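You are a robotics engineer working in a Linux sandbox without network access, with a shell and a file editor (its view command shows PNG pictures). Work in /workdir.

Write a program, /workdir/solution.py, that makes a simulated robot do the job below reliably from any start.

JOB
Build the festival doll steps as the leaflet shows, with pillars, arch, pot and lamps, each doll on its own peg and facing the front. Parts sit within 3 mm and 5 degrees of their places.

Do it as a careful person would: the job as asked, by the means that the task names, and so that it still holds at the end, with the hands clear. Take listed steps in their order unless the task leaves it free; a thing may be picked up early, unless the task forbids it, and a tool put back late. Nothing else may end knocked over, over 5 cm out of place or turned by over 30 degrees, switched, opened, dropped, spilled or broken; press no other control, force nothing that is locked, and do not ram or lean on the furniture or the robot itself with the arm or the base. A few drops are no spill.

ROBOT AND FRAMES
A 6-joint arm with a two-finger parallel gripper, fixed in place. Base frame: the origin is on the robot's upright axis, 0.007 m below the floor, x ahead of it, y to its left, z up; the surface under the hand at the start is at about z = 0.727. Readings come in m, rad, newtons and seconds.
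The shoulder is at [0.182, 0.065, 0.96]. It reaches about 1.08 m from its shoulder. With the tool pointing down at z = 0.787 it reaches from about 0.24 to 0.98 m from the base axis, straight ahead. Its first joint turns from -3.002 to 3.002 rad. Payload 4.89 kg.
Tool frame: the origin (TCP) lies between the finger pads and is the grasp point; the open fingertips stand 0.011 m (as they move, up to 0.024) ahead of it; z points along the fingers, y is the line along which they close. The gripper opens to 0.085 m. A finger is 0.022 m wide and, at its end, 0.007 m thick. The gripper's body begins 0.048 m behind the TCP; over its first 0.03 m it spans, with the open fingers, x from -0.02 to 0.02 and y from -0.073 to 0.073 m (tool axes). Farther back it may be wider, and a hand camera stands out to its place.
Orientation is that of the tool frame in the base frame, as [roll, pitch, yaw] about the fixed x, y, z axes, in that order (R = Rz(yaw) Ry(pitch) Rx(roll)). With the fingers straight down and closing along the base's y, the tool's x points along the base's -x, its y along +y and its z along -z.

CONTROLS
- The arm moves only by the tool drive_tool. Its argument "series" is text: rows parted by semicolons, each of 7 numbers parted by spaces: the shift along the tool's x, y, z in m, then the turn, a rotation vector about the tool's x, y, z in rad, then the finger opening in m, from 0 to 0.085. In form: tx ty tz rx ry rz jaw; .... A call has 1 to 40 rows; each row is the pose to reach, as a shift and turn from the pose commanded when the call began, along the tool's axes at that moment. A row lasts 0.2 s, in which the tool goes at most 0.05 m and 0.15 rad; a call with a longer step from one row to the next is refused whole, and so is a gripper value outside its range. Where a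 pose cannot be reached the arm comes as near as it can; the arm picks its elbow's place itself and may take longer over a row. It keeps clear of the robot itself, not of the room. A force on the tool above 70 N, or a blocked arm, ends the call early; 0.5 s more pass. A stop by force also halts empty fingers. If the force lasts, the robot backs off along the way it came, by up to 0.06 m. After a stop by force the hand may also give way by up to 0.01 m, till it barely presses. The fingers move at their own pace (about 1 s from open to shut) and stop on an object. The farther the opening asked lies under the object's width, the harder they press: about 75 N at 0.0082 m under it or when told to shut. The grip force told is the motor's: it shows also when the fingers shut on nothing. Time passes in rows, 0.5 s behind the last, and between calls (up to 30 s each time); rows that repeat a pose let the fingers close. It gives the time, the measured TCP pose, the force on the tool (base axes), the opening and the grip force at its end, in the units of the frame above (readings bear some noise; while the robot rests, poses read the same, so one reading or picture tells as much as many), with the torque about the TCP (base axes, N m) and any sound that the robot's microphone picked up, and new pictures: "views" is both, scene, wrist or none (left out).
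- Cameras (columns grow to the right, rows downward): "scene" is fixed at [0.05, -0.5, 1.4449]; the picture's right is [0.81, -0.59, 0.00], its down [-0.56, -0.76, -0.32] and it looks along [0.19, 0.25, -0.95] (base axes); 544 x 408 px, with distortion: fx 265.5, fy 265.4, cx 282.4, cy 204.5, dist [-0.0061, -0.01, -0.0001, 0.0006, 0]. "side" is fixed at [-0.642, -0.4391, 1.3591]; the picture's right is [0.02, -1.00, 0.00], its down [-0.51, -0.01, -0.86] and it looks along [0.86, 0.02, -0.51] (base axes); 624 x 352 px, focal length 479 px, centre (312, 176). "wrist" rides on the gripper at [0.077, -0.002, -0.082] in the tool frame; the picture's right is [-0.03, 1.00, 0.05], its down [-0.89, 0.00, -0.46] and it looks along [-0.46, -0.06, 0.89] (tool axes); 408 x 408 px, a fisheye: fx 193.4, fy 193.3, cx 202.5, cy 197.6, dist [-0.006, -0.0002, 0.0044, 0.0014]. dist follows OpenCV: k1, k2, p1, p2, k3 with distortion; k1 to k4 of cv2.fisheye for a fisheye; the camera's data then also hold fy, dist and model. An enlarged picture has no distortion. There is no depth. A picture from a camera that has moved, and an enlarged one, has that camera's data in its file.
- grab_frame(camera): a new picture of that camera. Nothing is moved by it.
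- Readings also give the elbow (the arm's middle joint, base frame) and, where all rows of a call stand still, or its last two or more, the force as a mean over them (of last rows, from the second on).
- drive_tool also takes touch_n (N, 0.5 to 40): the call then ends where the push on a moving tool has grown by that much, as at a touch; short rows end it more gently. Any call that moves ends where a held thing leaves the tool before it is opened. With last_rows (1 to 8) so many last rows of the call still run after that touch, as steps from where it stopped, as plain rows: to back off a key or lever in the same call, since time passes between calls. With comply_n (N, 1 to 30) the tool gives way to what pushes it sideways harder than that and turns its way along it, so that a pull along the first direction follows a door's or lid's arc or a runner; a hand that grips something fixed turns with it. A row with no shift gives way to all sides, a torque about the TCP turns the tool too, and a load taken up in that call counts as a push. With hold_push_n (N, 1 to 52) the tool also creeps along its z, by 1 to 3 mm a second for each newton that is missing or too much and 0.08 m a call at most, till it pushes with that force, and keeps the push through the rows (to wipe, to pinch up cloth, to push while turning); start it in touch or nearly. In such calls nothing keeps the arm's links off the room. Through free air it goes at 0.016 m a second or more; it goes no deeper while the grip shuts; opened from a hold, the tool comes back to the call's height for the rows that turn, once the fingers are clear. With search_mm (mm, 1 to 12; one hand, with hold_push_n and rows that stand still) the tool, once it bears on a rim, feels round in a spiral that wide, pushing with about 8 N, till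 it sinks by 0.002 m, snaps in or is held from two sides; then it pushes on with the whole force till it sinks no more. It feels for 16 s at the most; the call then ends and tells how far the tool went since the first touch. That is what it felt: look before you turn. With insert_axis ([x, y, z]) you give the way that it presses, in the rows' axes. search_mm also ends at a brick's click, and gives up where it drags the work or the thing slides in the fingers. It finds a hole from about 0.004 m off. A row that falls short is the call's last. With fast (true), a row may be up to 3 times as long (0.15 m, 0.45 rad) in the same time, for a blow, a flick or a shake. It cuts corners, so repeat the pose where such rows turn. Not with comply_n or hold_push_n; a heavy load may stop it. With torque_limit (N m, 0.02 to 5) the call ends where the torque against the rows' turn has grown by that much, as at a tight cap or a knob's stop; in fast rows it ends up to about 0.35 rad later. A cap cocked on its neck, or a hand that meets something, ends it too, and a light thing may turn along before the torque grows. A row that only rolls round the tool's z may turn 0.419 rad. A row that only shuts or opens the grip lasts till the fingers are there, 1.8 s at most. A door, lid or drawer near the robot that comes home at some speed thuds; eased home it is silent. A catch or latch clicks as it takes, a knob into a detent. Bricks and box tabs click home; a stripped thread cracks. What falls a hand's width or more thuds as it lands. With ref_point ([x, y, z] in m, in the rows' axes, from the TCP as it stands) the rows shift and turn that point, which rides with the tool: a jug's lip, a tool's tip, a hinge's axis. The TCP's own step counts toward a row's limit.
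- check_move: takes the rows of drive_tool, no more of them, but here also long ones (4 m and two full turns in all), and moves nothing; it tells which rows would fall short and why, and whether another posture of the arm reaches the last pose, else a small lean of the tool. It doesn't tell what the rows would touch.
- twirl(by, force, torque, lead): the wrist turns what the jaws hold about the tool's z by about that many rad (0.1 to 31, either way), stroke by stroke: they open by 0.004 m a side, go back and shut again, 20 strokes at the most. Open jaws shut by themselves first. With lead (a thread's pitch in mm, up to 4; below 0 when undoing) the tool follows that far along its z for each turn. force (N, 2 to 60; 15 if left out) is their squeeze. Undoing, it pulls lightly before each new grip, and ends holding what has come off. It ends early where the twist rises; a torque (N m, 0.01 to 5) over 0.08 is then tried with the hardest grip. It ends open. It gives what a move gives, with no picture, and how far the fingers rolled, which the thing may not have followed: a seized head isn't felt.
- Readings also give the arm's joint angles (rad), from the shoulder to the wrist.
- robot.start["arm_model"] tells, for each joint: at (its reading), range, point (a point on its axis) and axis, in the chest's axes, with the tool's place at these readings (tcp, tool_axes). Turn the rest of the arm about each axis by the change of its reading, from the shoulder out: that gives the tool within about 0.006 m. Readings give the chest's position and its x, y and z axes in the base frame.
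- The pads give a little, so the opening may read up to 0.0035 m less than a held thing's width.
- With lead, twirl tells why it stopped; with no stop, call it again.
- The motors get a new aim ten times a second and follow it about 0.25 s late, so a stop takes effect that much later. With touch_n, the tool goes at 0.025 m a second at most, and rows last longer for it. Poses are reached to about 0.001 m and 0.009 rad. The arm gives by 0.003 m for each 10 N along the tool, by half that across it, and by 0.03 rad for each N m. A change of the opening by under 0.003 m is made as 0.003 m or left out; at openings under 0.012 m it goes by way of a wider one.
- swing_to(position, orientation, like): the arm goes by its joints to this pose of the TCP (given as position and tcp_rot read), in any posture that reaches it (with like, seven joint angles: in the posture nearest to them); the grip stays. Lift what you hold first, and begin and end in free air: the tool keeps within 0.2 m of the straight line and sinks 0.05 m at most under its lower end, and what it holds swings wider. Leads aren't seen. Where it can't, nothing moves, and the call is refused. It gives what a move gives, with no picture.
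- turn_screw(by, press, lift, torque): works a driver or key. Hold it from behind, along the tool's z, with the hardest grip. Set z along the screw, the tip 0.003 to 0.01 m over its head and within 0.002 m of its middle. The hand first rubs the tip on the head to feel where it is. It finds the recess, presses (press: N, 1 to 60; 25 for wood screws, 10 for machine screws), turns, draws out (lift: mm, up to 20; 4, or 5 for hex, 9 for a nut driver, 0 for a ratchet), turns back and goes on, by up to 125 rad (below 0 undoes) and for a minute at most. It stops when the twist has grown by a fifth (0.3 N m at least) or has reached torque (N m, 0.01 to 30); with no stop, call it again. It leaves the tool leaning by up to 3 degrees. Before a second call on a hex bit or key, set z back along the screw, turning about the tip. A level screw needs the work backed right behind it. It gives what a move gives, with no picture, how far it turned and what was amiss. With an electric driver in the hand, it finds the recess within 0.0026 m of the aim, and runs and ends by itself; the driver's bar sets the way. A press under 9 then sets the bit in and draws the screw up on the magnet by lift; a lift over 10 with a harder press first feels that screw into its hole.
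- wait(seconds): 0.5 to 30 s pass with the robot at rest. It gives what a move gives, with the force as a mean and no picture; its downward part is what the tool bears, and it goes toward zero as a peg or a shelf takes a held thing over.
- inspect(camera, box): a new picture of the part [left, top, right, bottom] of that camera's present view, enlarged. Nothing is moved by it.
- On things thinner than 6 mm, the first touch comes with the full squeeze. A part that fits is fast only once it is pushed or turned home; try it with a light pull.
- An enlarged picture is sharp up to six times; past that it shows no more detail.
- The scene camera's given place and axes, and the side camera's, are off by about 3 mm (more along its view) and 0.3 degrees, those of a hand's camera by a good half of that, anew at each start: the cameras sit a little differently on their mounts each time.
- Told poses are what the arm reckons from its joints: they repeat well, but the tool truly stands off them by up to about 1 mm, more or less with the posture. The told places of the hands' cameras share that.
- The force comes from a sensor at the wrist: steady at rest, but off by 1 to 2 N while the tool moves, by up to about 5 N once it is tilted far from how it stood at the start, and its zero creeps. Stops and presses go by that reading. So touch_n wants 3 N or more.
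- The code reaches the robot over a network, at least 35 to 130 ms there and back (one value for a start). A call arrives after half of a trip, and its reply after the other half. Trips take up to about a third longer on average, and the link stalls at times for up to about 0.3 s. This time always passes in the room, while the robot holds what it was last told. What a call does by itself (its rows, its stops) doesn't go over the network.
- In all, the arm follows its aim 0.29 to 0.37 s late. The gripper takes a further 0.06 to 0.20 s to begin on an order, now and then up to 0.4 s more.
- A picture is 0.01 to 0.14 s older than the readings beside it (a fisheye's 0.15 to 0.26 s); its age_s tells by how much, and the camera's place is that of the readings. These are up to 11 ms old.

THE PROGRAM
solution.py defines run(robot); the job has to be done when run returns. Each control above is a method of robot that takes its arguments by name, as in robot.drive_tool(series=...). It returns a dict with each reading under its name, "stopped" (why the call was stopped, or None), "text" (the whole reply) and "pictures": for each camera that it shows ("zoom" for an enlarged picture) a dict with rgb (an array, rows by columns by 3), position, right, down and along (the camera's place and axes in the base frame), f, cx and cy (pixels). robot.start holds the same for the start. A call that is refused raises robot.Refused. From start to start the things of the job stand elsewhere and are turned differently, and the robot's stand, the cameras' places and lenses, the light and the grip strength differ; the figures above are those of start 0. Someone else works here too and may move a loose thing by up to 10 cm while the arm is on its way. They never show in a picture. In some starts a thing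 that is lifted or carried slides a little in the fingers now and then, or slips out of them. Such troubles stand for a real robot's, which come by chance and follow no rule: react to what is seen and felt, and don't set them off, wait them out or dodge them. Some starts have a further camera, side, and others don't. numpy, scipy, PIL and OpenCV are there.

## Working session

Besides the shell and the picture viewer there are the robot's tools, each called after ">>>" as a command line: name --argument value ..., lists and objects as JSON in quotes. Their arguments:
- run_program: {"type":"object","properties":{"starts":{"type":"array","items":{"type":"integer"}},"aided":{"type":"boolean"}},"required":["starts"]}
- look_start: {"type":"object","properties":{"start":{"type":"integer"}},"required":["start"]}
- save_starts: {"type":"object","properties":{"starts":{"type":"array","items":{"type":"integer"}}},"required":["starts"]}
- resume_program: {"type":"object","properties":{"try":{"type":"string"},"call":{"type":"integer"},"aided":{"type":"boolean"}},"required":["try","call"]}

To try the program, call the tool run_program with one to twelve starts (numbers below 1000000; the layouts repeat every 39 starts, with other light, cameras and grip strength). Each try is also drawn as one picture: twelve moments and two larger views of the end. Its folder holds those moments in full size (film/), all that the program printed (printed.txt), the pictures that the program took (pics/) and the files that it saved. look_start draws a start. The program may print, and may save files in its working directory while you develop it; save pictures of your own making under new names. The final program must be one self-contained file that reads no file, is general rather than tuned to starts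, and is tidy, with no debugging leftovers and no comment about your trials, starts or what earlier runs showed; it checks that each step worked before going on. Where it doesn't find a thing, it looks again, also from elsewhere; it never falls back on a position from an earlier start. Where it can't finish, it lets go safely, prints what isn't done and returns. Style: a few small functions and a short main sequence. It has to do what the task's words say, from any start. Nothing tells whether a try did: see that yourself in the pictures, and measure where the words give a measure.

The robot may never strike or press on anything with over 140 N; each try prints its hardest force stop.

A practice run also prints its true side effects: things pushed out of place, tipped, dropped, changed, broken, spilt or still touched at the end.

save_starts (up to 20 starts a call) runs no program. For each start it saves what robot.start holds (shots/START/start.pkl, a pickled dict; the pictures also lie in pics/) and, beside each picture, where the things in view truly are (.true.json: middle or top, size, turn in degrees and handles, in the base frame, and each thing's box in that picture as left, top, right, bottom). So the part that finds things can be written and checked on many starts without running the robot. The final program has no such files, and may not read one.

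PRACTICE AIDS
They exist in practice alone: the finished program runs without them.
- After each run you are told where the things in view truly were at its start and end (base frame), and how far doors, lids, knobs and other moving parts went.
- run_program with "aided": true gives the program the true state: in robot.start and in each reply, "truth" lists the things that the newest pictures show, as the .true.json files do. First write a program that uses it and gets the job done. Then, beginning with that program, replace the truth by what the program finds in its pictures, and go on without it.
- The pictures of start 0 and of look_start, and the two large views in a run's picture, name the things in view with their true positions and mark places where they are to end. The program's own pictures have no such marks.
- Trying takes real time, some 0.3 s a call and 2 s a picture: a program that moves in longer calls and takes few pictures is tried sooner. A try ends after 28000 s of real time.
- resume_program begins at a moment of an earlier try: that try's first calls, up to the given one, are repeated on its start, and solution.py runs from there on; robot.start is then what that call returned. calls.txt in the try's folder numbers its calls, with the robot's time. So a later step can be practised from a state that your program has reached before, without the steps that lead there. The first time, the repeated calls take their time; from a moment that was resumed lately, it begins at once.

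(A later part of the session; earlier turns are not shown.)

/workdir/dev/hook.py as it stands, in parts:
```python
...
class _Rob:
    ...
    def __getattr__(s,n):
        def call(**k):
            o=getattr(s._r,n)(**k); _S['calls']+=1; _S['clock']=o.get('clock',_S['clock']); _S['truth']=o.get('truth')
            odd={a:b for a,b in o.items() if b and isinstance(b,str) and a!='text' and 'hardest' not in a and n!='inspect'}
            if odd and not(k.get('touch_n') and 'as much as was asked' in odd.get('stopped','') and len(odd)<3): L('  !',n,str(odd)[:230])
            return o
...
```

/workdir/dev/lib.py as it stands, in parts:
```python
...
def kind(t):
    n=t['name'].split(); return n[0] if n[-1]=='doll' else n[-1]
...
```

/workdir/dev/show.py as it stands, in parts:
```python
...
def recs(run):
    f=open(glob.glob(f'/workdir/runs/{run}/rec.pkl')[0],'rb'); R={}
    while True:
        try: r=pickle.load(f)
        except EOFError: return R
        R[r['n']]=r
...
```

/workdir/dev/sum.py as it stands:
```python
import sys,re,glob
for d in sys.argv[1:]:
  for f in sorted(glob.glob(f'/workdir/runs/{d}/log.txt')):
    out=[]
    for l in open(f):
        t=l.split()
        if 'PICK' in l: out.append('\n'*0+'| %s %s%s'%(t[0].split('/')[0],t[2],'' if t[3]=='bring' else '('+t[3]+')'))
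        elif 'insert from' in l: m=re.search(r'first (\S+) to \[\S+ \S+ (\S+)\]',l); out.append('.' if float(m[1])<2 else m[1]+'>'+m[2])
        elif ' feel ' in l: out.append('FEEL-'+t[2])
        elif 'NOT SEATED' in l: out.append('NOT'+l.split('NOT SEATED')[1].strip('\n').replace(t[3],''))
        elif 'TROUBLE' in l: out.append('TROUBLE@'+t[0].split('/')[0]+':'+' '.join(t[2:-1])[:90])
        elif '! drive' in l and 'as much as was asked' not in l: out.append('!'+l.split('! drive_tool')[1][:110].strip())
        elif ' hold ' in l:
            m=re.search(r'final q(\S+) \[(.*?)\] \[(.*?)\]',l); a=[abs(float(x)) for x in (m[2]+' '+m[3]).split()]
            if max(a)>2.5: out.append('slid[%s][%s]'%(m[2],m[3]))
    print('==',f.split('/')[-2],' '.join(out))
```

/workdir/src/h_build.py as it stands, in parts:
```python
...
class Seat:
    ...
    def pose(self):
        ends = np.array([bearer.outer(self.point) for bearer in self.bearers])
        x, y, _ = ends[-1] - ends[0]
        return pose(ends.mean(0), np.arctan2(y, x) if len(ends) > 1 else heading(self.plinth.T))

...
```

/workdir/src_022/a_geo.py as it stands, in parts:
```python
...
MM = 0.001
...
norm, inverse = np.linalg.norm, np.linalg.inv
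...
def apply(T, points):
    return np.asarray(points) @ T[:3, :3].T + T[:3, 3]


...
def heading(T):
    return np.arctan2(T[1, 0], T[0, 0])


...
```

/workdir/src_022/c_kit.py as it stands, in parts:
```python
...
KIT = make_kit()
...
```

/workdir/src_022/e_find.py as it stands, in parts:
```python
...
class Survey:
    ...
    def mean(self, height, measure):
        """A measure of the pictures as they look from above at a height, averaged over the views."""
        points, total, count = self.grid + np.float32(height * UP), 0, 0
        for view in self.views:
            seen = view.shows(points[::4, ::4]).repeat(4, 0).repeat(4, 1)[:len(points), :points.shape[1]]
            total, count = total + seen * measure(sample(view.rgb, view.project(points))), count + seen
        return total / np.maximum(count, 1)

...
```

>>> run_program --starts '[48,121,123,125,127,128,129,131,132,135,137,138]' --aided true

```text
start 48: the program ran to its end; ended at 768 s after 450 calls; force stops 0; side effects: none; picture: runs/027_start48/film.png
truly, at the start (base frame, m): doll steps plinth middle [0.435, -0.338, 0.733], turned -135.0 degrees; white stepped side middle [0.58, -0.268, 0.791], turned 43.0 degrees; white stepped side middle [0.614, -0.236, 0.791], turned 43.0 degrees; red tread middle [0.118, -0.451, 0.736], turned 46.0 degrees; red tread middle [0.217, -0.455, 0.736], turned 49.0 degrees; red tread middle [0.241, -0.533, 0.736], turned 39.0 degrees; gold pillar middle [0.477, -0.172, 0.766], turned 35.0 degrees; gold pillar middle [0.487, -0.116, 0.766], turned -126.0 degrees; green arch middle [0.322, -0.572, 0.742], turned 61.0 degrees; white doll middle [0.6, 0.02, 0.744], turned 152.0 degrees; orange doll middle [0.53, -0.021, 0.746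], turned 121.0 degrees; purple doll middle [0.723, -0.178, 0.744], turned 88.0 degrees; blue doll middle [0.606, -0.174, 0.748], turned 72.0 degrees; pink doll middle [0.681, -0.213, 0.747], turned -157.0 degrees; yellow doll middle [0.593, -0.063, 0.748], turned -117.0 degrees; red doll middle [0.682, -0.147, 0.752], turned 163.0 degrees
truly, at the end (base frame, m): doll steps plinth middle [0.435, -0.338, 0.733], turned -135.0 degrees; white stepped side middle [0.563, -0.332, 0.744], turned 45.0 degrees; white stepped side middle [0.619, -0.231, 0.791], turned 43.0 degrees; red tread middle [0.118, -0.451, 0.736], turned 46.0 degrees; red tread middle [0.217, -0.455, 0.736], turned 49.0 degrees; red tread middle [0.241, -0.533, 0.736], turned 39.0 degrees; gold pillar middle [0.477, -0.171, 0.766], turned 35.0 degrees; gold pillar middle [0.487, -0.116, 0.766], turned -126.0 degrees; green arch middle [0.322, -0.572, 0.742], turned 61.0 degrees; white doll middle [0.6, 0.02, 0.744], turned 152.0 degrees; orange doll middle [0.53, -0.021, 0.746], turned 121.0 degrees; purple doll middle [0.723, -0.178, 0.744], turned 88.0 degrees; blue doll middle [0.606, -0.174, 0.748], turned 72.0 degrees; pink doll middle [0.681, -0.213, 0.747], turned -157.0 degrees; yellow doll middle [0.592, -0.063, 0.748], turned -117.0 degrees; red doll middle [0.682, -0.147, 0.752], turned 163.0 degrees
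Trying again: the part slipped out of the fingers
Trying again: something has been moved
Trying again: something has been moved
Trying again: something has been moved
Trying again: something has been moved
Trying again: something has been moved
Trying again: something has been moved
Trying again: something has been moved
Trying again: something has been moved
Trying again: something has been moved
Not finished: the side could not be set in its place. Not in place: side, side, tread, tread, tread, arch, pillar, pillar, lamp, lamp, pot, red, green, blue, yellow, pink, orange, white, purple
real 1065 s, cpu 225 s, 126 views

start 121: the program ran to its end; ended at 1026 s after 640 calls; force stops 0; side effects: none; picture: runs/027_start121/film.png
truly, at the start (base frame, m): doll steps plinth middle [0.478, 0.021, 0.751], turned -109.0 degrees; white stepped side middle [0.531, 0.169, 0.811], turned 86.0 degrees; white stepped side middle [0.535, 0.217, 0.811], turned 86.0 degrees; red tread middle [0.307, -0.23, 0.754], turned 86.0 degrees; red tread middle [0.379, -0.248, 0.754], turned 86.0 degrees; red tread middle [0.445, -0.248, 0.754], turned -92.0 degrees; gold pillar middle [0.375, 0.199, 0.785], turned -19.0 degrees; gold pillar middle [0.344, 0.218, 0.785], turned -64.0 degrees; green arch middle [0.536, -0.249, 0.76], turned 71.0 degrees; white doll middle [0.576, 0.326, 0.762], turned 118.0 degrees; orange doll middle [0.338, 0.324, 0.765], turned 29.0 degrees; purple doll middle [0.432, 0.367, 0.762], turned 75.0 degrees; blue doll middle [0.354, 0.387, 0.767], turned -33.0 degrees; pink doll middle [0.523, 0.274, 0.766], turned 51.0 degrees; yellow doll middle [0.579, 0.262, 0.767], turned 176.0 degrees; red doll middle [0.486, 0.338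, 0.771], turned -68.0 degrees
truly, at the end (base frame, m): doll steps plinth middle [0.478, 0.021, 0.751], turned -109.0 degrees; white stepped side middle [0.464, -0.072, 0.817], turned -109.0 degrees; white stepped side middle [0.524, 0.103, 0.817], turned -109.0 degrees; red tread middle [0.449, 0.032, 0.793], turned -109.0 degrees; red tread middle [0.541, 0.0, 0.871], turned -109.0 degrees; red tread middle [0.494, 0.016, 0.832], turned 71.0 degrees; gold pillar middle [0.57, 0.087, 0.919], turned -34.0 degrees; gold pillar middle [0.51, -0.087, 0.919], turned -109.0 degrees; green arch middle [0.54, -0.001, 0.979], turned -109.0 degrees; white doll middle [0.465, 0.083, 0.818], turned -109.0 degrees; orange doll middle [0.448, 0.032, 0.821], turned -109.0 degrees; purple doll middle [0.431, -0.019, 0.818], turned -109.0 degrees; blue doll middle [0.51, 0.066, 0.862], turned -109.0 degrees; pink doll middle [0.493, 0.016, 0.861], turned -109.0 degrees; yellow doll middle [0.477, -0.035, 0.862], turned -109.0 degrees; red doll middle [0.558, 0.05, 0.904], turned -108.0 degrees
The doll steps are built.
real 1274 s, cpu 106 s, 149 views

start 123: the program ran to its end; ended at 1055 s after 668 calls; force stops 0; side effects: none; picture: runs/027_start123/film.png
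truly, at the start (base frame, m): doll steps plinth middle [0.354, -0.387, 0.739], turned -137.0 degrees; white stepped side middle [0.508, -0.299, 0.799], turned 39.0 degrees; white stepped side middle [0.545, -0.268, 0.799], turned 39.0 degrees; red tread middle [0.048, -0.392, 0.742], turned 47.0 degrees; red tread middle [0.102, -0.456, 0.742], turned 55.0 degrees; red tread middle [0.144, -0.546, 0.742], turned 47.0 degrees; gold pillar middle [0.38, -0.174, 0.773], turned 40.0 degrees; gold pillar middle [0.434, -0.116, 0.773], turned -119.0 degrees; green arch middle [0.184, -0.618, 0.748], turned 57.0 degrees; white doll middle [0.654, -0.141, 0.75], turned -24.0 degrees; orange doll middle [0.489, -0.059, 0.753], turned -25.0 degrees; purple doll middle [0.65, -0.232, 0.75], turned -85.0 degrees; blue doll middle [0.517, -0.133, 0.755], turned -32.0 degrees; pink doll middle [0.525, 0.001, 0.754], turned -59.0 degrees; yellow doll middle [0.617, -0.168, 0.755], turned -49.0 degrees; red doll middle [0.475, -0.125, 0.759], turned -157.0 degrees
truly, at the end (base frame, m): doll steps plinth middle [0.354, -0.387, 0.739], turned -137.0 degrees; white stepped side middle [0.298, -0.462, 0.804], turned -137.0 degrees; white stepped side middle [0.433, -0.337, 0.804], turned -137.0 degrees; red tread middle [0.366, -0.4, 0.82], turned 43.0 degrees; red tread middle [0.399, -0.434, 0.859], turned 43.0 degrees; red tread middle [0.333, -0.364, 0.781], turned 43.0 degrees; gold pillar middle [0.331, -0.497, 0.907], turned 13.0 degrees; gold pillar middle [0.467, -0.372, 0.907], turned -125.0 degrees; green arch middle [0.399, -0.435, 0.967], turned 42.0 degrees; white doll middle [0.371, -0.327, 0.806], turned -136.0 degrees; orange doll middle [0.333, -0.364,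 0.809], turned -137.0 degrees; purple doll middle [0.293, -0.4, 0.806], turned -137.0 degrees; blue doll middle [0.406, -0.364, 0.85], turned -137.0 degrees; pink doll middle [0.366, -0.4, 0.848], turned -137.0 degrees; yellow doll middle [0.327, -0.436, 0.85], turned -137.0 degrees; red doll middle [0.438, -0.398, 0.892], turned -137.0 degrees
The doll steps are built.
real 1281 s, cpu 106 s, 150 views

start 125: the program ran to its end; ended at 1117 s after 694 calls; force stops 0; side effects: none; picture: runs/027_start125/film.png
truly, at the start (base frame, m): doll steps plinth middle [0.415, -0.379, 0.736], turned -148.0 degrees; white stepped side middle [0.56, -0.302, 0.795], turned 50.0 degrees; white stepped side middle [0.591, -0.265, 0.795], turned 50.0 degrees; red tread middle [0.141, -0.495, 0.74], turned -130.0 degrees; red tread middle [0.198, -0.531, 0.74], turned 49.0 degrees; red tread middle [0.247, -0.581, 0.74], turned 50.0 degrees; gold pillar middle [0.454, -0.208, 0.77], turned -64.0 degrees; gold pillar middle [0.44, -0.164, 0.77], turned 73.0 degrees; green arch middle [0.297, -0.652, 0.745], turned 71.0 degrees; white doll middle [0.525, -0.009, 0.747], turned -21.0 degrees; orange doll middle [0.516, -0.076, 0.75], turned 20.0 degrees; purple doll middle [0.594, -0.054, 0.747], turned -118.0 degrees; blue doll middle [0.567, -0.134, 0.752], turned -69.0 degrees; pink doll middle [0.613, -0.224, 0.751], turned 126.0 degrees; yellow doll middle [0.526, -0.167, 0.752], turned -90.0 degrees; red doll middle [0.48, -0.11, 0.756], turned 27.0 degrees
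truly, at the end (base frame, m): doll steps plinth middle [0.415, -0.379, 0.736], turned -148.0 degrees; white stepped side middle [0.347, -0.441, 0.8], turned -148.0 degrees; white stepped side middle [0.5, -0.346, 0.8], turned -148.0 degrees; red tread middle [0.423, -0.394, 0.816], turned -148.0 degrees; red tread middle [0.398, -0.353, 0.778], turned 32.0 degrees; red tread middle [0.448, -0.434, 0.854], turned 32.0 degrees; gold pillar middle [0.372, -0.481, 0.901], turned -90.0 degrees; gold pillar middle [0.526, -0.386, 0.901], turned 67.0 degrees; green arch middle [0.449, -0.435, 0.96], turned 31.0 degrees; white doll middle [0.443, -0.326, 0.802], turned -148.0 degrees; orange doll middle [0.398, -0.353, 0.805], turned -149.0 degrees; purple doll middle [0.353, -0.38, 0.802], turned -148.0 degrees; blue doll middle [0.468, -0.366, 0.845], turned -148.0 degrees; pink doll middle [0.423, -0.393, 0.844], turned -148.0 degrees; yellow doll middle [0.379, -0.421, 0.845], turned -148.0 degrees; red doll middle [0.492, -0.407, 0.887], turned -148.0 degrees
The doll steps are built.
real 1353 s, cpu 112 s, 159 views

start 127: the program ran to its end; ended at 1234 s after 696 calls; force stops 0; side effects: none; picture: runs/027_start127/film.png
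truly, at the start (base frame, m): doll steps plinth middle [0.32, -0.326, 0.75], turned -151.0 degrees; white stepped side middle [0.462, -0.256, 0.808], turned 47.0 degrees; white stepped side middle [0.494, -0.221, 0.808], turned 47.0 degrees; red tread middle [0.038, -0.43, 0.753], turned 47.0 degrees; red tread middle [0.092, -0.48, 0.753], turned -129.0 degrees; red tread middle [0.131, -0.53, 0.753], turned 49.0 degrees; gold pillar middle [0.359, -0.148, 0.783], turned -36.0 degrees; gold pillar middle [0.367, -0.079, 0.783], turned -77.0 degrees; green arch middle [0.21, -0.589, 0.759], turned 47.0 degrees; white doll middle [0.5, -0.024, 0.76], turned 25.0 degrees; orange doll middle [0.436, 0.017, 0.763], turned 114.0 degrees; purple doll middle [0.465, -0.067, 0.76], turned -72.0 degrees; blue doll middle [0.529, -0.116, 0.765], turned 77.0 degrees; pink doll middle [0.48, -0.165, 0.764], turned 167.0 degrees; yellow doll middle [0.567, -0.071, 0.765], turned -128.0 degrees; red doll middle [0.387, -0.048, 0.769], turned -142.0 degrees
truly, at the end (base frame, m): doll steps plinth middle [0.319, -0.326, 0.75], turned -151.0 degrees; white stepped side middle [0.406, -0.297, 0.814], turned -151.0 degrees; white stepped side middle [0.249, -0.384, 0.814], turned -151.0 degrees; red tread middle [0.351, -0.382, 0.867], turned 29.0 degrees; red tread middle [0.328, -0.34, 0.829], turned -151.0 degrees; red tread middle [0.304, -0.299, 0.791], turned 29.0 degrees; gold pillar middle [0.359, -0.148, 0.783], turned -36.0 degrees; gold pillar middle [0.367, -0.079, 0.783], turned -77.0 degrees; green arch middle [0.21, -0.589, 0.759], turned 47.0 degrees; white doll middle [0.5, -0.024, 0.76], turned 25.0 degrees; orange doll middle [0.436, 0.017, 0.763], turned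 114.0 degrees; purple doll middle [0.465, -0.067, 0.76], turned -72.0 degrees; blue doll middle [0.529, -0.116, 0.765], turned 77.0 degrees; pink doll middle [0.48, -0.165, 0.764], turned 167.0 degrees; yellow doll middle [0.567, -0.071, 0.765], turned -128.0 degrees; red doll middle [0.387, -0.048, 0.769], turned -142.0 degrees
Trying again: the side is not where it was
Trying again: something has been moved
Trying again: something has been moved
Trying again: something has been moved
Trying again: something has been moved
Trying again: something has been moved
Trying again: something has been moved
Trying again: something has been moved
Trying again: something has been moved
Trying again: something has been moved
Trying again: something has been moved
Not finished: the red could not be set in its place. Not in place: arch, pillar, pillar, lamp, lamp, red, green, blue, yellow, pink, orange, white, purple
real 1875 s, cpu 474 s, 187 views

start 128: the program ran to its end; ended at 367 s after 241 calls; force stops 0; side effects: golu side1 is still touched; picture: runs/027_start128/film.png
truly, at the start (base frame, m): doll steps plinth middle [0.458, -0.344, 0.735], turned -139.0 degrees; white stepped side middle [0.597, -0.277, 0.797], turned 44.0 degrees; white stepped side middle [0.633, -0.243, 0.797], turned 44.0 degrees; red tread middle [0.113, -0.428, 0.739], turned -149.0 degrees; red tread middle [0.186, -0.482, 0.739], turned 38.0 degrees; red tread middle [0.243, -0.537, 0.739], turned -133.0 degrees; gold pillar middle [0.502, -0.148, 0.77], turned 126.0 degrees; gold pillar middle [0.497, -0.095, 0.77], turned 162.0 degrees; green arch middle [0.31, -0.612, 0.745], turned 35.0 degrees; white doll middle [0.634, -0.07, 0.746], turned 119.0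 degrees; orange doll middle [0.543, -0.05, 0.749], turned 115.0 degrees; purple doll middle [0.639, -0.194, 0.746], turned -28.0 degrees; blue doll middle [0.719, -0.238, 0.752], turned 138.0 degrees; pink doll middle [0.579, -0.028, 0.75], turned 109.0 degrees; yellow doll middle [0.733, -0.098, 0.752], turned 93.0 degrees; red doll middle [0.602, -0.125, 0.756], turned 110.0 degrees
truly, at the end (base frame, m): doll steps plinth middle [0.458, -0.343, 0.735], turned -139.0 degrees; white stepped side middle [0.594, -0.243, 0.741], turned -139.0 degrees; white stepped side middle [0.651, -0.247, 0.803], turned 44.0 degrees; red tread middle [0.113, -0.427, 0.739], turned -148.0 degrees; red tread middle [0.187, -0.481, 0.739], turned 38.0 degrees; red tread middle [0.244, -0.536, 0.739], turned -132.0 degrees; gold pillar middle [0.502, -0.147, 0.77], turned 126.0 degrees; gold pillar middle [0.497, -0.094, 0.77], turned 162.0 degrees; green arch middle [0.31, -0.611, 0.745], turned 35.0 degrees; white doll middle [0.633, -0.068, 0.746], turned 119.0 degrees; orange doll middle [0.543, -0.049, 0.749], turned 115.0 degrees; purple doll middle [0.639, -0.193, 0.746], turned -28.0 degrees; blue doll middle [0.719, -0.236, 0.752], turned 138.0 degrees; pink doll middle [0.578, -0.027, 0.75], turned 109.0 degrees; yellow doll middle [0.733, -0.096, 0.752], turned 93.0 degrees; red doll middle [0.602, -0.123, 0.756], turned 110.0 degrees
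Trying again: the side is not to be seen in the fingers
While putting a part back: the side is not to be seen in the fingers
While putting a part back: the side is not to be seen in the fingers
Trying again: the side is not where it was
Trying again: the fingers met something on the way to the side
Trying again: the fingers met something on the way to the side
Trying again: the fingers met something on the way to the side
Trying again: the fingers met something on the way to the side
Trying again: the fingers met something on the way to the side
Trying again: the fingers met something on the way to the side
Trying again: the fingers met something on the way to the side
Trying again: the fingers met something on the way to the side
Not finished: the side could not be set in its place. Not in place: side, side, tread, tread, tread, arch, pillar, pillar, lamp, lamp, pot, red, green, blue, yellow, pink, orange, white, purple
real 701 s, cpu 104 s, 55 views

start 129: the program ran to its end; ended at 930 s after 461 calls; force stops 0; side effects: none; picture: runs/027_start129/film.png
truly, at the start (base frame, m): doll steps plinth middle [0.392, -0.326, 0.749], turned -126.0 degrees; white stepped side middle [0.555, -0.237, 0.811], turned 48.0 degrees; white stepped side middle [0.588, -0.2, 0.811], turned 48.0 degrees; red tread middle [0.106, -0.433, 0.753], turned 57.0 degrees; red tread middle [0.169, -0.47, 0.753], turned 51.0 degrees; red tread middle [0.243, -0.524, 0.753], turned 59.0 degrees; gold pillar middle [0.431, -0.116, 0.784], turned -82.0 degrees; gold pillar middle [0.421, -0.069, 0.784], turned 112.0 degrees; green arch middle [0.297, -0.591, 0.759], turned 48.0 degrees; white doll middle [0.553, 0.067, 0.761], turned -92.0 degrees; orange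 doll middle [0.517, 0.015, 0.764], turned -10.0 degrees; purple doll middle [0.583, -0.151, 0.761], turned 119.0 degrees; blue doll middle [0.672, -0.216, 0.766], turned -154.0 degrees; pink doll middle [0.585, -0.059, 0.765], turned 29.0 degrees; yellow doll middle [0.622, -0.092, 0.766], turned -158.0 degrees; red doll middle [0.69, -0.179, 0.77], turned -32.0 degrees
truly, at the end (base frame, m): doll steps plinth middle [0.392, -0.326, 0.749], turned -126.0 degrees; white stepped side middle [0.461, -0.261, 0.817], turned -126.0 degrees; white stepped side middle [0.35, -0.412, 0.817], turned -126.0 degrees; red tread middle [0.406, -0.336, 0.832], turned 53.0 degrees; red tread middle [0.291, -0.431, 0.788], turned 76.0 degrees; red tread middle [0.366, -0.307, 0.793], turned 53.0 degrees; gold pillar middle [0.431, -0.116, 0.784], turned -82.0 degrees; gold pillar middle [0.421, -0.069, 0.784], turned 112.0 degrees; green arch middle [0.297, -0.591, 0.759], turned 48.0 degrees; white doll middle [0.553, 0.067, 0.761], turned -92.0 degrees; orange doll middle [0.517, 0.015, 0.764], turned -10.0 degrees; purple doll middle [0.583, -0.151, 0.761], turned 119.0 degrees; blue doll middle [0.672, -0.216, 0.766], turned -154.0 degrees; pink doll middle [0.585, -0.059, 0.765], turned 29.0 degrees; yellow doll middle [0.622, -0.092, 0.766], turned -158.0 degrees; red doll middle [0.69, -0.179, 0.77], turned -32.0 degrees
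Trying again: the part slipped out of the fingers
Trying again: the tread is not where it was
Trying again: the tread is not where it was
Trying again: the tread is not where it was
Trying again: something has been moved
Trying again: the tread is not where it was
Trying again: the tread is not where it was
Trying again: the tread is not where it was
Trying again: the tread is not where it was
Trying again: the tread is not where it was
Not finished: the tread could not be set in its place. Not in place: tread, arch, pillar, pillar, lamp, lamp, pot, red, green, blue, yellow, pink, orange, white, purple
real 2093 s, cpu 845 s, 122 views

start 131: the program ran to its end; ended at 1230 s after 745 calls; force stops 0; side effects: none; picture: runs/027_start131/film.png
truly, at the start (base frame, m): doll steps plinth middle [0.333, -0.332, 0.747], turned -119.0 degrees; white stepped side middle [0.48, -0.254, 0.806], turned 46.0 degrees; white stepped side middle [0.512, -0.219, 0.806], turned 46.0 degrees; red tread middle [0.054, -0.431, 0.751], turned 49.0 degrees; red tread middle [0.115, -0.482, 0.751], turned 46.0 degrees; red tread middle [0.159, -0.522, 0.751], turned 46.0 degrees; gold pillar middle [0.356, -0.141, 0.781], turned -138.0 degrees; gold pillar middle [0.38, -0.078, 0.781], turned 29.0 degrees; green arch middle [0.231, -0.577, 0.757], turned 62.0 degrees; white doll middle [0.621, -0.153, 0.758], turned -75.0 degrees; orange doll middle [0.478, 0.031, 0.761], turned -164.0 degrees; purple doll middle [0.516, -0.178, 0.758], turned 55.0 degrees; blue doll middle [0.581, -0.225, 0.763], turned 0.0 degrees; pink doll middle [0.388, -0.041, 0.762], turned 136.0 degrees; yellow doll middle [0.466, -0.121, 0.763], turned -23.0 degrees; red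 doll middle [0.447, 0.007, 0.767], turned -99.0 degrees
truly, at the end (base frame, m): doll steps plinth middle [0.333, -0.332, 0.747], turned -119.0 degrees; white stepped side middle [0.391, -0.262, 0.811], turned -119.0 degrees; white stepped side middle [0.304, -0.419, 0.811], turned -119.0 degrees; red tread middle [0.389, -0.363, 0.864], turned 61.0 degrees; red tread middle [0.306, -0.317, 0.789], turned 61.0 degrees; red tread middle [0.347, -0.341, 0.827], turned 61.0 degrees; gold pillar middle [0.433, -0.286, 0.911], turned -143.0 degrees; gold pillar middle [0.345, -0.442, 0.911], turned -6.0 degrees; green arch middle [0.389, -0.363, 0.97], turned 61.0 degrees; white doll middle [0.332, -0.271, 0.813], turned -119.0 degrees; orange doll middle [0.307, -0.317, 0.816], turned -119.0 degrees; purple doll middle [0.281, -0.362, 0.813], turned -120.0 degrees; blue doll middle [0.373, -0.295, 0.856], turned -119.0 degrees; pink doll middle [0.348, -0.341, 0.854], turned -120.0 degrees; yellow doll middle [0.321, -0.386, 0.856], turned -119.0 degrees; red doll middle [0.414, -0.317, 0.897], turned -118.0 degrees
Trying again: something has been moved
Trying again: something has been moved
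The doll steps are built.
real 1530 s, cpu 161 s, 175 views

start 132: the program ran to its end; ended at 1071 s after 649 calls; force stops 1, the hardest at 164 N; side effects: none; picture: runs/027_start132/film.png
truly, at the start (base frame, m): doll steps plinth middle [0.46, -0.295, 0.748], turned -144.0 degrees; white stepped side middle [0.594, -0.189, 0.808], turned 50.0 degrees; white stepped side middle [0.625, -0.152, 0.808], turned 50.0 degrees; red tread middle [0.152, -0.374, 0.752], turned 67.0 degrees; red tread middle [0.232, -0.423, 0.752], turned 53.0 degrees; red tread middle [0.296, -0.488, 0.752], turned 65.0 degrees; gold pillar middle [0.483, -0.075, 0.782], turned -163.0 degrees; gold pillar middle [0.478, -0.038, 0.782], turned -38.0 degrees; green arch middle [0.348, -0.541, 0.757], turned 50.0 degrees; white doll middle [0.65, 0.03, 0.759], turned -161.0 degrees; orange doll middle [0.595, 0.081, 0.762], turned 174.0 degrees; purple doll middle [0.683, -0.012, 0.759], turned -76.0 degrees; blue doll middle [0.542, 0.063, 0.764], turned 113.0 degrees; pink doll middle [0.631, -0.084, 0.763], turned -123.0 degrees; yellow doll middle [0.682, -0.127, 0.764], turned 9.0 degrees; red doll middle [0.506, 0.038, 0.768], turned 14.0 degrees
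truly, at the end (base frame, m): doll steps plinth middle [0.46, -0.295, 0.748], turned -144.0 degrees; white stepped side middle [0.395, -0.363, 0.814], turned -144.0 degrees; white stepped side middle [0.545, -0.255, 0.814], turned -144.0 degrees; red tread middle [0.47, -0.31, 0.829], turned -144.0 degrees; red tread middle [0.498, -0.349, 0.868], turned -144.0 degrees; red tread middle [0.442, -0.27, 0.79], turned -144.0 degrees; gold pillar middle [0.423, -0.403, 0.916], turned 163.0 degrees; gold pillar middle [0.573, -0.294, 0.916], turned -43.0 degrees; green arch middle [0.498, -0.349, 0.977], turned -144.0 degrees; white doll middle [0.486, -0.239, 0.815], turned -144.0 degrees; orange doll middle [0.442, -0.27, 0.818], turned -144.0 degrees; purple doll middle [0.399, -0.301, 0.815], turned -144.0 degrees; blue doll middle [0.513, -0.278, 0.859], turned -145.0 degrees; pink doll middle [0.469, -0.309, 0.858], turned -145.0 degrees; yellow doll middle [0.426, -0.341, 0.859], turned -143.0 degrees; red doll middle [0.542, -0.318, 0.902], turned -144.0 degrees
The doll steps are built.
real 1319 s, cpu 106 s, 149 views

start 135: the program ran to its end; ended at 1629 s after 954 calls; force stops 0; side effects: none; picture: runs/027_start135/film.png
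truly, at the start (base frame, m): doll steps plinth middle [0.376, -0.355, 0.75], turned -135.0 degrees; white stepped side middle [0.516, -0.275, 0.812], turned 43.0 degrees; white stepped side middle [0.552, -0.242, 0.812], turned 43.0 degrees; red tread middle [0.032, -0.437, 0.754], turned 52.0 degrees; red tread middle [0.12, -0.455, 0.754], turned -138.0 degrees; red tread middle [0.175, -0.544, 0.754], turned -125.0 degrees; gold pillar middle [0.419, -0.139, 0.785], turned 102.0 degrees; gold pillar middle [0.399, -0.091, 0.785], turned 73.0 degrees; green arch middle [0.227, -0.601, 0.76], turned 43.0 degrees; white doll middle [0.576, -0.053, 0.762], turned -41.0 degrees; orange doll middle [0.439, -0.048, 0.765], turned 116.0 degrees; purple doll middle [0.523, 0.021, 0.762], turned 120.0 degrees; blue doll middle [0.642, -0.122, 0.767], turned 118.0 degrees; pink doll middle [0.471, -0.015, 0.766], turned 58.0 degrees; yellow doll middle [0.641, -0.182, 0.767], turned -4.0 degrees; red doll middle [0.554, -0.094, 0.771], turned -23.0 degrees
truly, at the end (base frame, m): doll steps plinth middle [0.377, -0.356, 0.75], turned -135.0 degrees; white stepped side middle [0.455, -0.301, 0.817], turned -135.0 degrees; white stepped side middle [0.323, -0.434, 0.817], turned -135.0 degrees; red tread middle [0.354, -0.334, 0.794], turned 45.0 degrees; red tread middle [0.424, -0.403, 0.873], turned -135.0 degrees; red tread middle [0.389, -0.368, 0.833], turned -135.0 degrees; gold pillar middle [0.49, -0.336, 0.921], turned 92.0 degrees; gold pillar middle [0.358, -0.469, 0.921], turned 34.0 degrees; green arch middle [0.469, -0.449, 0.758], turned -7.0 degrees; white doll middle [0.393, -0.295, 0.819], turned -135.0 degrees; orange doll middle [0.354, -0.334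, 0.822], turned -136.0 degrees; purple doll middle [0.315, -0.371, 0.819], turned -134.0 degrees; blue doll middle [0.428, -0.329, 0.864], turned -135.0 degrees; pink doll middle [0.385, -0.259, 0.767], turned -176.0 degrees; yellow doll middle [0.351, -0.405, 0.864], turned -133.0 degrees; red doll middle [0.462, -0.364, 0.907], turned -134.0 degrees
Trying again: the arm stopped: stopped in row 2: the arm was blocked (forearm on something outside); the commanded pose is now the measured one
Trying again: the yellow does not go home
Trying again: the yellow does not go home
Trying again: something has been moved
Trying again: the yellow does not go home
The doll steps are built.
real 2306 s, cpu 185 s, 217 views

start 137: the program ran to its end; ended at 836 s after 427 calls; force stops 0; side effects: none; picture: runs/027_start137/film.png
truly, at the start (base frame, m): doll steps plinth middle [0.323, -0.445, 0.742], turned -147.0 degrees; white stepped side middle [0.488, -0.363, 0.802], turned 40.0 degrees; white stepped side middle [0.525, -0.332, 0.802], turned 40.0 degrees; red tread middle [0.031, -0.471, 0.746], turned 41.0 degrees; red tread middle [0.083, -0.539, 0.746], turned 40.0 degrees; red tread middle [0.112, -0.608, 0.746], turned -148.0 degrees; gold pillar middle [0.387, -0.226, 0.777], turned 66.0 degrees; gold pillar middle [0.415, -0.2, 0.777], turned 91.0 degrees; green arch middle [0.184, -0.674, 0.752], turned -175.0 degrees; white doll middle [0.563, -0.125, 0.754], turned 7.0 degrees; orange doll middle [0.531, -0.081, 0.756], turned -108.0 degrees; purple doll middle [0.467, -0.104, 0.754], turned 40.0 degrees; blue doll middle [0.573, -0.241, 0.759], turned -163.0 degrees; pink doll middle [0.631, -0.312, 0.757], turned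 -62.0 degrees; yellow doll middle [0.519, -0.191, 0.759], turned 159.0 degrees; red doll middle [0.611, -0.228, 0.763], turned 136.0 degrees
truly, at the end (base frame, m): doll steps plinth middle [0.323, -0.445, 0.742], turned -147.0 degrees; white stepped side middle [0.409, -0.41, 0.808], turned -147.0 degrees; white stepped side middle [0.257, -0.507, 0.808], turned -147.0 degrees; red tread middle [0.031, -0.471, 0.746], turned 41.0 degrees; red tread middle [0.194, -0.503, 0.781], turned 51.0 degrees; red tread middle [0.307, -0.418, 0.785], turned -147.0 degrees; gold pillar middle [0.387, -0.226, 0.777], turned 66.0 degrees; gold pillar middle [0.415, -0.2, 0.777], turned 91.0 degrees; green arch middle [0.184, -0.674, 0.752], turned -175.0 degrees; white doll middle [0.563, -0.125, 0.754], turned 7.0 degrees; orange doll middle [0.531, -0.081, 0.756], turned -108.0 degrees; purple doll middle [0.467, -0.104, 0.754], turned 40.0 degrees; blue doll middle [0.573, -0.241, 0.759], turned -163.0 degrees; pink doll middle [0.631, -0.312, 0.757], turned -62.0 degrees; yellow doll middle [0.519, -0.191, 0.759], turned 159.0 degrees; red doll middle [0.611, -0.228, 0.763], turned 136.0 degrees
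Trying again: the part slipped out of the fingers
Trying again: the tread is not where it was
Trying again: the tread is not where it was
Trying again: the tread is not where it was
Trying again: the tread is not where it was
Trying again: the tread is not where it was
Trying again: the tread is not where it was
Trying again: the tread is not where it was
Trying again: the tread is not where it was
Trying again: the tread is not where it was
Not finished: the tread could not be set in its place. Not in place: tread, tread, arch, pillar, pillar, lamp, lamp, pot, red, green, blue, yellow, pink, orange, white, purple
real 1757 s, cpu 596 s, 113 views

start 138: the program ran to its end; ended at 1155 s after 723 calls; force stops 0; side effects: none; picture: runs/027_start138/film.png
truly, at the start (base frame, m): doll steps plinth middle [0.432, -0.376, 0.741], turned -139.0 degrees; white stepped side middle [0.553, -0.298, 0.799], turned 47.0 degrees; white stepped side middle [0.586, -0.264, 0.799], turned 47.0 degrees; red tread middle [0.096, -0.48, 0.745], turned -115.0 degrees; red tread middle [0.199, -0.511, 0.745], turned 39.0 degrees; red tread middle [0.225, -0.588, 0.745], turned 34.0 degrees; gold pillar middle [0.45, -0.187, 0.774], turned -42.0 degrees; gold pillar middle [0.438, -0.123, 0.774], turned 47.0 degrees; green arch middle [0.271, -0.663, 0.751], turned -123.0 degrees; white doll middle [0.587, -0.212, 0.752], turned 20.0 degrees; orange doll middle [0.557, -0.033, 0.755], turned 18.0 degrees; purple doll middle [0.51, -0.047, 0.752], turned 19.0 degrees; blue doll middle [0.522, -0.166, 0.757], turned -26.0 degrees; pink doll middle [0.486, -0.079, 0.756], turned -96.0 degrees; yellow doll middle [0.578, -0.101, 0.757], turned -54.0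 degrees; red doll middle [0.638, -0.186, 0.761], turned -65.0 degrees
truly, at the end (base frame, m): doll steps plinth middle [0.432, -0.377, 0.741], turned -139.0 degrees; white stepped side middle [0.376, -0.447, 0.805], turned -139.0 degrees; white stepped side middle [0.511, -0.332, 0.805], turned -139.0 degrees; red tread middle [0.413, -0.355, 0.782], turned -139.0 degrees; red tread middle [0.443, -0.39, 0.82], turned 41.0 degrees; red tread middle [0.474, -0.425, 0.857], turned 41.0 degrees; gold pillar middle [0.541, -0.367, 0.904], turned -48.0 degrees; gold pillar middle [0.406, -0.483, 0.904], turned 11.0 degrees; green arch middle [0.473, -0.425, 0.962], turned -140.0 degrees; white doll middle [0.451, -0.321, 0.806], turned -139.0 degrees; orange doll middle [0.413, -0.355, 0.809], turned -140.0 degrees; purple doll middle [0.373, -0.388, 0.806], turned -139.0 degrees; blue doll middle [0.482, -0.355, 0.849], turned -138.0 degrees; pink doll middle [0.443, -0.39, 0.848], turned -139.0 degrees; yellow doll middle [0.404, -0.423, 0.849], turned -139.0 degrees; red doll middle [0.512, -0.391, 0.89], turned -139.0 degrees
Trying again: the part slipped out of the fingers
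Trying again: the purple is not where it was
The doll steps are built.
real 1483 s, cpu 143 s, 166 views
```

```bash
cd /workdir && python3 dev/sum.py '027_start12[135]' '027_start13[1258]' | cut -c1-2600; echo; grep -n -B3 -A3 "force" runs/027_start132/log.txt | cut -c1-300 | head -20
```

```text
== 027_start121 | 50 side . | 85 side . | 118 tread . | 150 tread . | 181 tread . | 213 pot . | 244 red . | 275 green . | 306 pillar . | 337 pillar . | 367 arch . | 398 pink . | 430 blue . | 461 yellow . | 492 orange . | 523 white . | 555 purple . | 587 lamp . | 618 lamp .
== 027_start123 | 50 side . | 82 side . | 116 tread . | 149 tread . | 180 tread slid[-0.3 0.3 1.6][4.6 -0.6 0.1] . | 215 pot . | 249 red . | 281 green . | 315 pillar . | 349 pillar . | 379 arch . | 412 pink . | 442 blue . | 477 yellow . | 507 orange . | 539 white . | 574 purple . | 606 lamp . | 641 lamp .
== 027_start125 | 50 side . | 83 side . | 115 tread . | 145 tread . | 175 tread . | 207 pot . | 239 red . | 272 green . | 305 pillar . | 340 pillar . | 374 arch . | 406 pink slid[0.6 -1.0 2.7][0.2 -0.4 -0.1] . NOT  [-0.6 -0.7 -0.5] tilt 0.2 turn -3.1 | 430 pink . | 460 blue . NOT  [0.4 -0.5 -0.4] tilt 0.2 turn 4.6 | 484 blue . | 514 yellow . | 544 orange . | 574 white . | 604 purple . | 636 lamp . | 669 lamp .
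== 027_start131 | 50 side . | 83 side . | 116 tread TROUBLE@120:something has been moved | 157 tread . | 187 tread . | 219 tread . | 250 pot . | 281 red . | 313 green . | 343 pillar . | 373 pillar . | 404 arch . | 435 pink TROUBLE@438:something has been moved | 475 pink . | 510 blue(turn_aside) FEEL-set_down | 534 blue . | 565 yellow . | 595 orange . | 625 white . | 657 purple . | 690 lamp . | 721 lamp .
== 027_start132 | 50 side . | 82 side 3.7>-0.4 | 113 tread slid[-0.1 -0.3 3.9][-0.1 0.1 0.1] !{'stopped': 'stopped in row 12: the force on the tool passed its limit at 164 N (the readings are from after 6.8>6.7 slid[-0.1 0.0 6.6][0.0 -0.1 0.2] !{'stops so far': '1, the hardest at 164 N'} !{'stops so far': '1, the hardest at 164 N'} !{'stops so far': '1, the hardest at 164 N'} !{'stops so far': '1, the hardest at 164 N'} !{'stops so far': '1, the hardest at 164 N'} !{'stops so far': '1, the hardest at 164 N'} | 147 tread !{'stops so far': '1, the hardest at 164 N'} !{'stops so far': '1, the hardest at 164 N'} !{'stops so far': '1, the hardest at 164 N'} !{'stops so far': '1, the hardest at 164 N'} !{'stops so far': '1, the hardest at 164 N'} !{'stops so far': '1, the hardest at 164 N'} slid[-0.8 0.1 4.5][-0.1 0.5 -0.4] !{'stops so far': '1, the hardest at 164 N'} !{'stops so far': '1, the hardest at 164 N'} !{'stops so far': '1, the hardest at 164 N'} !{'stops so far': '1, the hardest at 164 N'} . !{'stops so far': '1, the hardest at 164 N'} !{'stops so far': '1, the hardest at 164 N'} !{'stops so far': '1, the hardest at 164 N'} !{'stops so far': '1, the hardest at 164 N'} !{'stops so far': '1, the hardest at 164 N'} !{'stops so far': '1, the hardest at 164 N'} | 179 tread !{'stops so far': '1, the hardest at 164 N'} !{'stops so far': '1, the hardest at 164 N'} !{'stops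 so far': '1, the hardest at 164 N'} !{'stops so far': '1, the hardest at 164 N'} !{'stops so far': '1, the hardest at 164 N'} !{'stops so far': '1, the hardest at 164 N'} !{'stops so far': '1, the hardest at 164 N'} !{'stops so far': '1, the hardest at 164 N'} !{'stops so far': '1, the hardest at 164 N'} !{'stops so far': '1, the hardest at 164 N'} . !{'stops so far': '1, the hardest at 164 N'} !{'stops so far': '1, the hardest at 164 N'} !{'stops so far': '1, the hardest at 164 N'} !{'stops so far': '1, the hardest at 164 N'} !{'stops so far': '1, the hardest at 164 N'} !{'stops so far': '1, the hardest at 164 N'} | 211 pot !{'stops so far': '1, the hardest at 164 N'} !{'stops so far': '1, the hardest at 164 N'} !{'stops so far': '1, the hardest at 164 N'} !{'stops so far': '1, the hardest at 164 N'} !{'stops so far': '1, the hardest at 164 N'} !{'stops so far': '1, the hardest at 164 N'} slid[0.1 0.4 -4.8][-0.1 0.2 -0.0] !{'stops so far': '1, the hardest at 164 N'} !{'stops so far': '1, the hardest at 164 N'} . !{'stops so far': '1, the hardest at 164 N'} !{'stops so far': '1, the hardest at 164 N'} !{'stops so far': '1, the hardest at 164 N'} !{'stops so far': '1, the hardest at 164 N'
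== 027_start135 | 50 side . | 82 side . | 116 tread . | 147 tread 6.9>-0.7 | 182 tread . | 214 pot . | 247 red . | 279 green . | 312 pillar . | 343 pillar . | 375 arch . | 407 pink . | 438 blue . | 469 yellow !{'stopped': 'stopped in row 2: the arm was blocked (forearm on something outside); the commanded pose is now TROUBLE@477:the arm stopped: stopped in row 2: the arm was blocked (forearm on something outside); the | 489 yellow FEEL-insert FEEL-insert FEEL-insert FEEL-insert FEEL-insert FEEL-insert FEEL-insert FEEL-insert FEEL-insert FEEL-insert TROUBLE@531:the yellow does not go home FEEL-set_down | 550 yellow FEEL-insert FEEL-insert FEEL-insert FEEL-insert FEEL-insert FEEL-insert FEEL-insert FEEL-insert FEEL-insert FEEL-insert TROUBLE@589:the yellow does not go home slid[0.1 -0.1 3.5][-0.0 -0.7 0.0] FEEL-set_down | 608 yellow TROUBLE@611:something has been moved | 648 yellow FEEL-insert FEEL-insert FEEL-insert FEEL-insert FEEL-insert FEEL-insert FEEL-insert FEEL-insert FEEL-insert FEEL-insert TROUBLE@687:the yellow does not go home FEEL-set_down | 706 yellow FEEL-insert FEEL-insert 7.4>0.7 | 746 orange 6.0>0.0 | 778 white . | 811 purple . | 845 lamp 6.2>3.6 5.9>4.1 5.5>3.2 7.6>3.6 5.8>3.5 6.8>2.2 | 929 lamp .
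== 027_start138 | 50 side slid[0.1 -1.7 8.3][0.5 0.4 -0.4] 8.9>-0.9 | 84 side slid[0.4 0.2 6.9][-0.4 0.5 -0.3] . | 116 tread 7.8>0.4 | 149 tread 6.5>-0.4 | 182 tread . | 213 pot . | 244 red . NOT  [-1.3 -0.2 -0.8] tilt 0.1 turn 6.4 | 269 red . | 299 green . | 329 pillar . | 360 pillar . | 391 arch . | 421 pink . | 454 blue . | 486 yellow . | 519 orange . | 553 white . | 584 purple !{'stopped': 'stopped in row 14: the held thing left the tool; the commanded pose is now the measured one', 's TROUBLE@593:the part slipped out of the fingers TROUBLE@600:the purple is not where it was | 637 purple . | 669 lamp . | 700 lamp .

32-124/228   hold tread [34] q0 0.56 qz 0.87 qf 0.87 final q0.87 [-0.1 -0.3 3.9] [-0.1 0.1 0.1]
33-124/228   fit insert side [34] q0.00 [0.0 0.0 0.0][-0.0 0.0 -0.0]
34-124/228   fit insert side [34] q0.94 [-0.3 0.2 -0.0][-0.0 -0.0 -0.1]
35:129/238   ! drive_tool {'stopped': 'stopped in row 12: the force on the tool passed its limit at 164 N (the readings are from after the stop); the commanded pose is now the measured one', 'stops so far': '1, the hardest at 164 N', 'stopped in row 12': '
36:130/238   ! drive_tool {'stopped': "stopped in row 1: the force on the tool changed by as much as was asked; the commanded pose now lies on the row's line, as far along as the tool got", 'stops so far': '1, the hardest at 164 N', 'stopped in row 1': "th
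37-130/238   insert from [0.1 0.1 11.9][-0.0 0.3 0.3] first 6.8 to [0.1 0.9 6.7] F [-0.3 -0.1 1.2]
38-131/238   hold tread [35] q0 0.44 qz 0.80 qf 0.79 final q0.80 [-0.1 0.0 6.6] [0.0 -0.1 0.2]
39-132/240   ! drive_tool {'stops so far': '1, the hardest at 164 N'}
--
63-159/285   ! drive_tool {'stops so far': '1, the hardest at 164 N'}
64-160/287   ! drive_tool {'stops so far': '1, the hardest at 164 N'}
65-161/288   ! drive_tool {'stops so far': '1, the hardest at 164 N'}
66:162/292   ! drive_tool {'stopped': "stopped in row 16: the force on the tool changed by as much as was asked; the commanded pose now lies on the row's line, as far along as the tool got", 'stops so far': '1, the hardest at 164 N', 'stopped in row 16': "
67-162/292   insert from [-0.5 0.1 11.7][0.2 -0.1 0.2] first 0.1 to [-0.1 0.2 0.1] F [0.0 0.1 0.9]
68-163/292   hold tread [42] q0 0.77 qz 0.81 qf 0.81 final q0.77 [0.3 0.1 -0.0] [-0.1 0.1 0.1]
69-164/295   ! drive_tool {'stops so far': '1, the hardest at 164 N'}
--
93-191/338   ! drive_tool {'stops so far': '1, the hardest at 164 N'}
94-192/340   ! drive_tool {'stops so far': '1, the hardest at 164 N'}
95-193/341   ! drive_tool {'stops so far': '1, the hardest at 164 N'}
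```

```bash
cd /workdir && sed -i "s/and 'hardest' not in a and/and 'hardest' not in a and 'so far' not in a and/" dev/hook.py && sed -i "s/elif '! drive' in l and/elif '! drive' in l and \"{'stops so far\" not in l and/" dev/sum.py && cat > dev/slides.py <<'E'
from dev.show import *
np.set_printoptions(precision=0,suppress=True)
for run in sys.argv[1:]:
  for d in sorted(glob.glob('runs/'+run)):
    R=recs(d[5:]); out=[]; H=None; N=0
    for n,r in R.items():
        if r['held'] is None: H=None; continue
        name,T,_=r['parts'][r['held']]; c=KIT[name].box.mean(0)*r['size']
        if H is None: H=apply(r['hold'],c); N+=1; k=0
        k+=1
        ts=sorted([t for t in r['truth'] or [] if kind(t)==name],key=lambda t:norm(t['centre']-apply(r['T'],H)))
        if ts:
            h=apply(inverse(r['T']),ts[0]['centre'])
            if 2.6*MM<norm(h-H)<.06: out.append('v%d/%d %s%s t%s'%(n,k,name,r['T'][:3,:3]@(h-H)/MM@pose(yaw=heading(r['T']))[:3,:3],ts[0]['tilt'])); H=h
    if out: print(d[5:],N,'picks',*out)
E
./py dev/slides.py '027*' '022*' 2>&1 | sed 's/\. / /g; s/\.\]/]/g'; sed -n 124,131p runs/027_start132/calls.txt
```

```text
027_start125 21 picks v97/1 pink[-1 -1 -2] t1 v109/1 blue[-1 -1 -3] t0
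027_start128 1 picks v20/1 side[-39   7  31] t58
027_start129 4 picks v34/1 tread[-0 -0 -5] t0 v41/1 tread[-1 -1 -5] t0
027_start132 19 picks v34/1 tread[-0  1 -4] t0 v35/2 tread[-0 -0 -7] t0 v41/1 tread[-1  0 -5] t1
027_start135 22 picks v138/11 yellow[-1  0 -5] t1 v167/1 yellow[-1  1 -3] t1
027_start137 3 picks v27/1 side[-0  1 -4] t0
027_start138 20 picks v20/1 side[ 1 -0 -8] t1 v27/1 side[ 1 -1 -7] t0 v62/1 red[-1  1 -4] t1
124 227.7 s inspect
125 230.5 s drive_tool
126 231.8 s drive_tool
127 233.2 s drive_tool
128 234.5 s drive_tool
129 237.5 s drive_tool
130 238.1 s drive_tool
131 238.2 s inspect
```

```bash
cd /workdir && python3 dev/sum.py '027_start48' '027_start12[789]' '027_start137' | cut -c1-700; grep -n -B6 -A6 "forearm" runs/027_start135/log.txt | cut -c1-200 | head -20; sed -n 472,480p runs/027_start135/calls.txt; python3 - <<'E'
import cv2,numpy as np
ims=[cv2.imread(f'/workdir/runs/027_start{s}/film.png')[400:600,960:1280] for s in (48,128,129,135,137)]
import glob
ims=[cv2.imread(sorted(glob.glob(f'/workdir/runs/027_start{s}/film/*'))[-1]) for s in (48,128,129,135,137,138)]
cv2.imwrite('/workdir/v/a.png',np.vstack([np.hstack(ims[:3]),np.hstack(ims[3:])]))
E
```

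```text
== 027_start48 | 50 side !{'stopped': 'stopped in row 23: the held thing left the tool; the commanded pose is now the measured one', 's TROUBLE@61:the part slipped out of the fingers | 98 side TROUBLE@101:something has been moved | 138 side TROUBLE@141:something has been moved | 178 side TROUBLE@181:something has been moved | 218 side TROUBLE@221:something has been moved | 258 side TROUBLE@261:something has been moved | 298 side TROUBLE@301:something has been moved | 338 side TROUBLE@341:something has been moved | 378 side TROUBLE@381:something has been moved | 418 side TROUBLE@421:something has been moved TROUBLE@450:the side could not be set in its place
== 027_start127 TROUBLE@45:the side is not where it was | 82 side . | 113 side . | 144 tread . | 175 tread slid[-0.1 -0.5 -1.6][9.0 -0.0 -1.6] . | 208 tread . | 241 pot . | 277 red TROUBLE@280:something has been moved | 320 red TROUBLE@323:something has been moved | 363 red TROUBLE@366:something has been moved | 406 red TROUBLE@409:something has been moved | 449 red TROUBLE@452:something has been moved | 492 red TROUBLE@495:something has been moved | 535 red TROUBLE@538:something has been moved | 578 red TROUBLE@581:something has been moved | 621 red TROUBLE@624:something has been moved | 664 red TROUBLE@667:something has been moved TROUBLE@696:the red could not be set in its place
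== 027_start128 | 50 side TROUBLE@62:the side is not to be seen in the fingers TROUBLE@67:the side is not to be seen in the fingers TROUBLE@71:the side is not to be seen in the fingers TROUBLE@76:the side is not where it was | 113 side FEEL-pick TROUBLE@118:the fingers met something on the way to the side | 130 side FEEL-pick TROUBLE@135:the fingers met something on the way to the side | 147 side FEEL-pick TROUBLE@152:the fingers met something on the way to the side | 164 side FEEL-pick TROUBLE@169:the fingers met something on the way to the side | 181 side FEEL-pick TROUBLE@186:the fingers met something on the way to the side | 198 side FEEL-pick TROUBLE@203:the fingers met something on the
== 027_start129 | 50 side . | 82 side . | 115 tread slid[-0.2 0.1 4.6][0.1 -0.2 0.1] . | 145 tread slid[-0.5 0.2 5.1][0.1 -0.0 -0.1] . | 176 tread !{'stopped': 'stopped in row 10: the held thing left the tool; the commanded pose is now the measured one', 's TROUBLE@186:the part slipped out of the fingers TROUBLE@193:the tread is not where it was TROUBLE@225:the tread is not where it was TROUBLE@257:the tread is not where it was | 294 tread TROUBLE@297:something has been moved TROUBLE@329:the tread is not where it was TROUBLE@361:the tread is not where it was TROUBLE@393:the tread is not where it was TROUBLE@425:the tread is not where it was TROUBLE@457:the tread is not where it was TROUBLE@4
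== 027_start137 | 50 side . | 85 side slid[-1.0 -0.7 4.3][0.1 0.2 -0.1] . | 118 tread . | 151 tread !{'stopped': 'stopped in row 9: the held thing left the tool; the commanded pose is now the measured one', 'st TROUBLE@160:the part slipped out of the fingers TROUBLE@167:the tread is not where it was TROUBLE@199:the tread is not where it was TROUBLE@231:the tread is not where it was TROUBLE@263:the tread is not where it was TROUBLE@295:the tread is not where it was TROUBLE@327:the tread is not where it was TROUBLE@359:the tread is not where it was TROUBLE@391:the tread is not where it was TROUBLE@423:the tread is not where it was TROUBLE@427:the tread could not be set in its place
206-467/777   fit examine yellow [108, 109] q0.86 [-0.2 0.4 -0.2][0.1 0.0 0.0]
207-467/777   fit find_facing ? [108] q0.91 [0.1 -0.3 0.0][-0.1 -0.1 0.0]
208-467/777   fit find_facing ? [109] q0.90 [-0.2 0.1 0.0][-0.1 -0.1 -0.0]
209-467/777   facing yellow q0.79 d0.2 yaw -4.3
210-469/777 PICK yellow bring yaw 0 lean 15 [4 0 43] room 5.6
211-472/781   fit pick yellow [110] q0.75 [-0.5 -0.3 0.0][0.0 -0.0 0.0]
212:477/793   ! drive_tool {'stopped': 'stopped in row 2: the arm was blocked (forearm on something outside); the commanded pose is now the measured one', 'stopped in row 2': 'the arm was blocked (for
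213:477/793 TROUBLE the arm stopped: stopped in row 2: the arm was blocked (forearm on something outside); the commanded pose is now the measured one go<settle<pick<pick<bring
214-484/801   fit examine yellow [111] q0.90 [0.3 0.1 0.0][-0.1 0.0 0.0]
215-484/801   fit find_facing ? [111] q0.89 [0.0 0.0 0.0][-0.0 -0.0 0.0]
216-484/801   facing yellow q0.81 d0.2 yaw -4.0
217-487/804   fit examine yellow [111, 112] q0.89 [-0.3 -0.0 -0.3][0.0 -0.2 0.0]
218-487/804   fit find_facing ? [111] q0.89 [0.1 0.0 0.0][-0.0 0.1 0.0]
219-487/804   fit find_facing ? [112] q0.90 [-0.1 -0.0 0.0][0.0 -0.1 0.0]
472 781.3 s inspect
473 783.3 s drive_tool
474 788.2 s drive_tool
475 789.6 s drive_tool
476 790.9 s drive_tool
477 792.7 s drive_tool
478 794.0 s drive_tool
479 795.3 s drive_tool
480 796.6 s drive_tool
```

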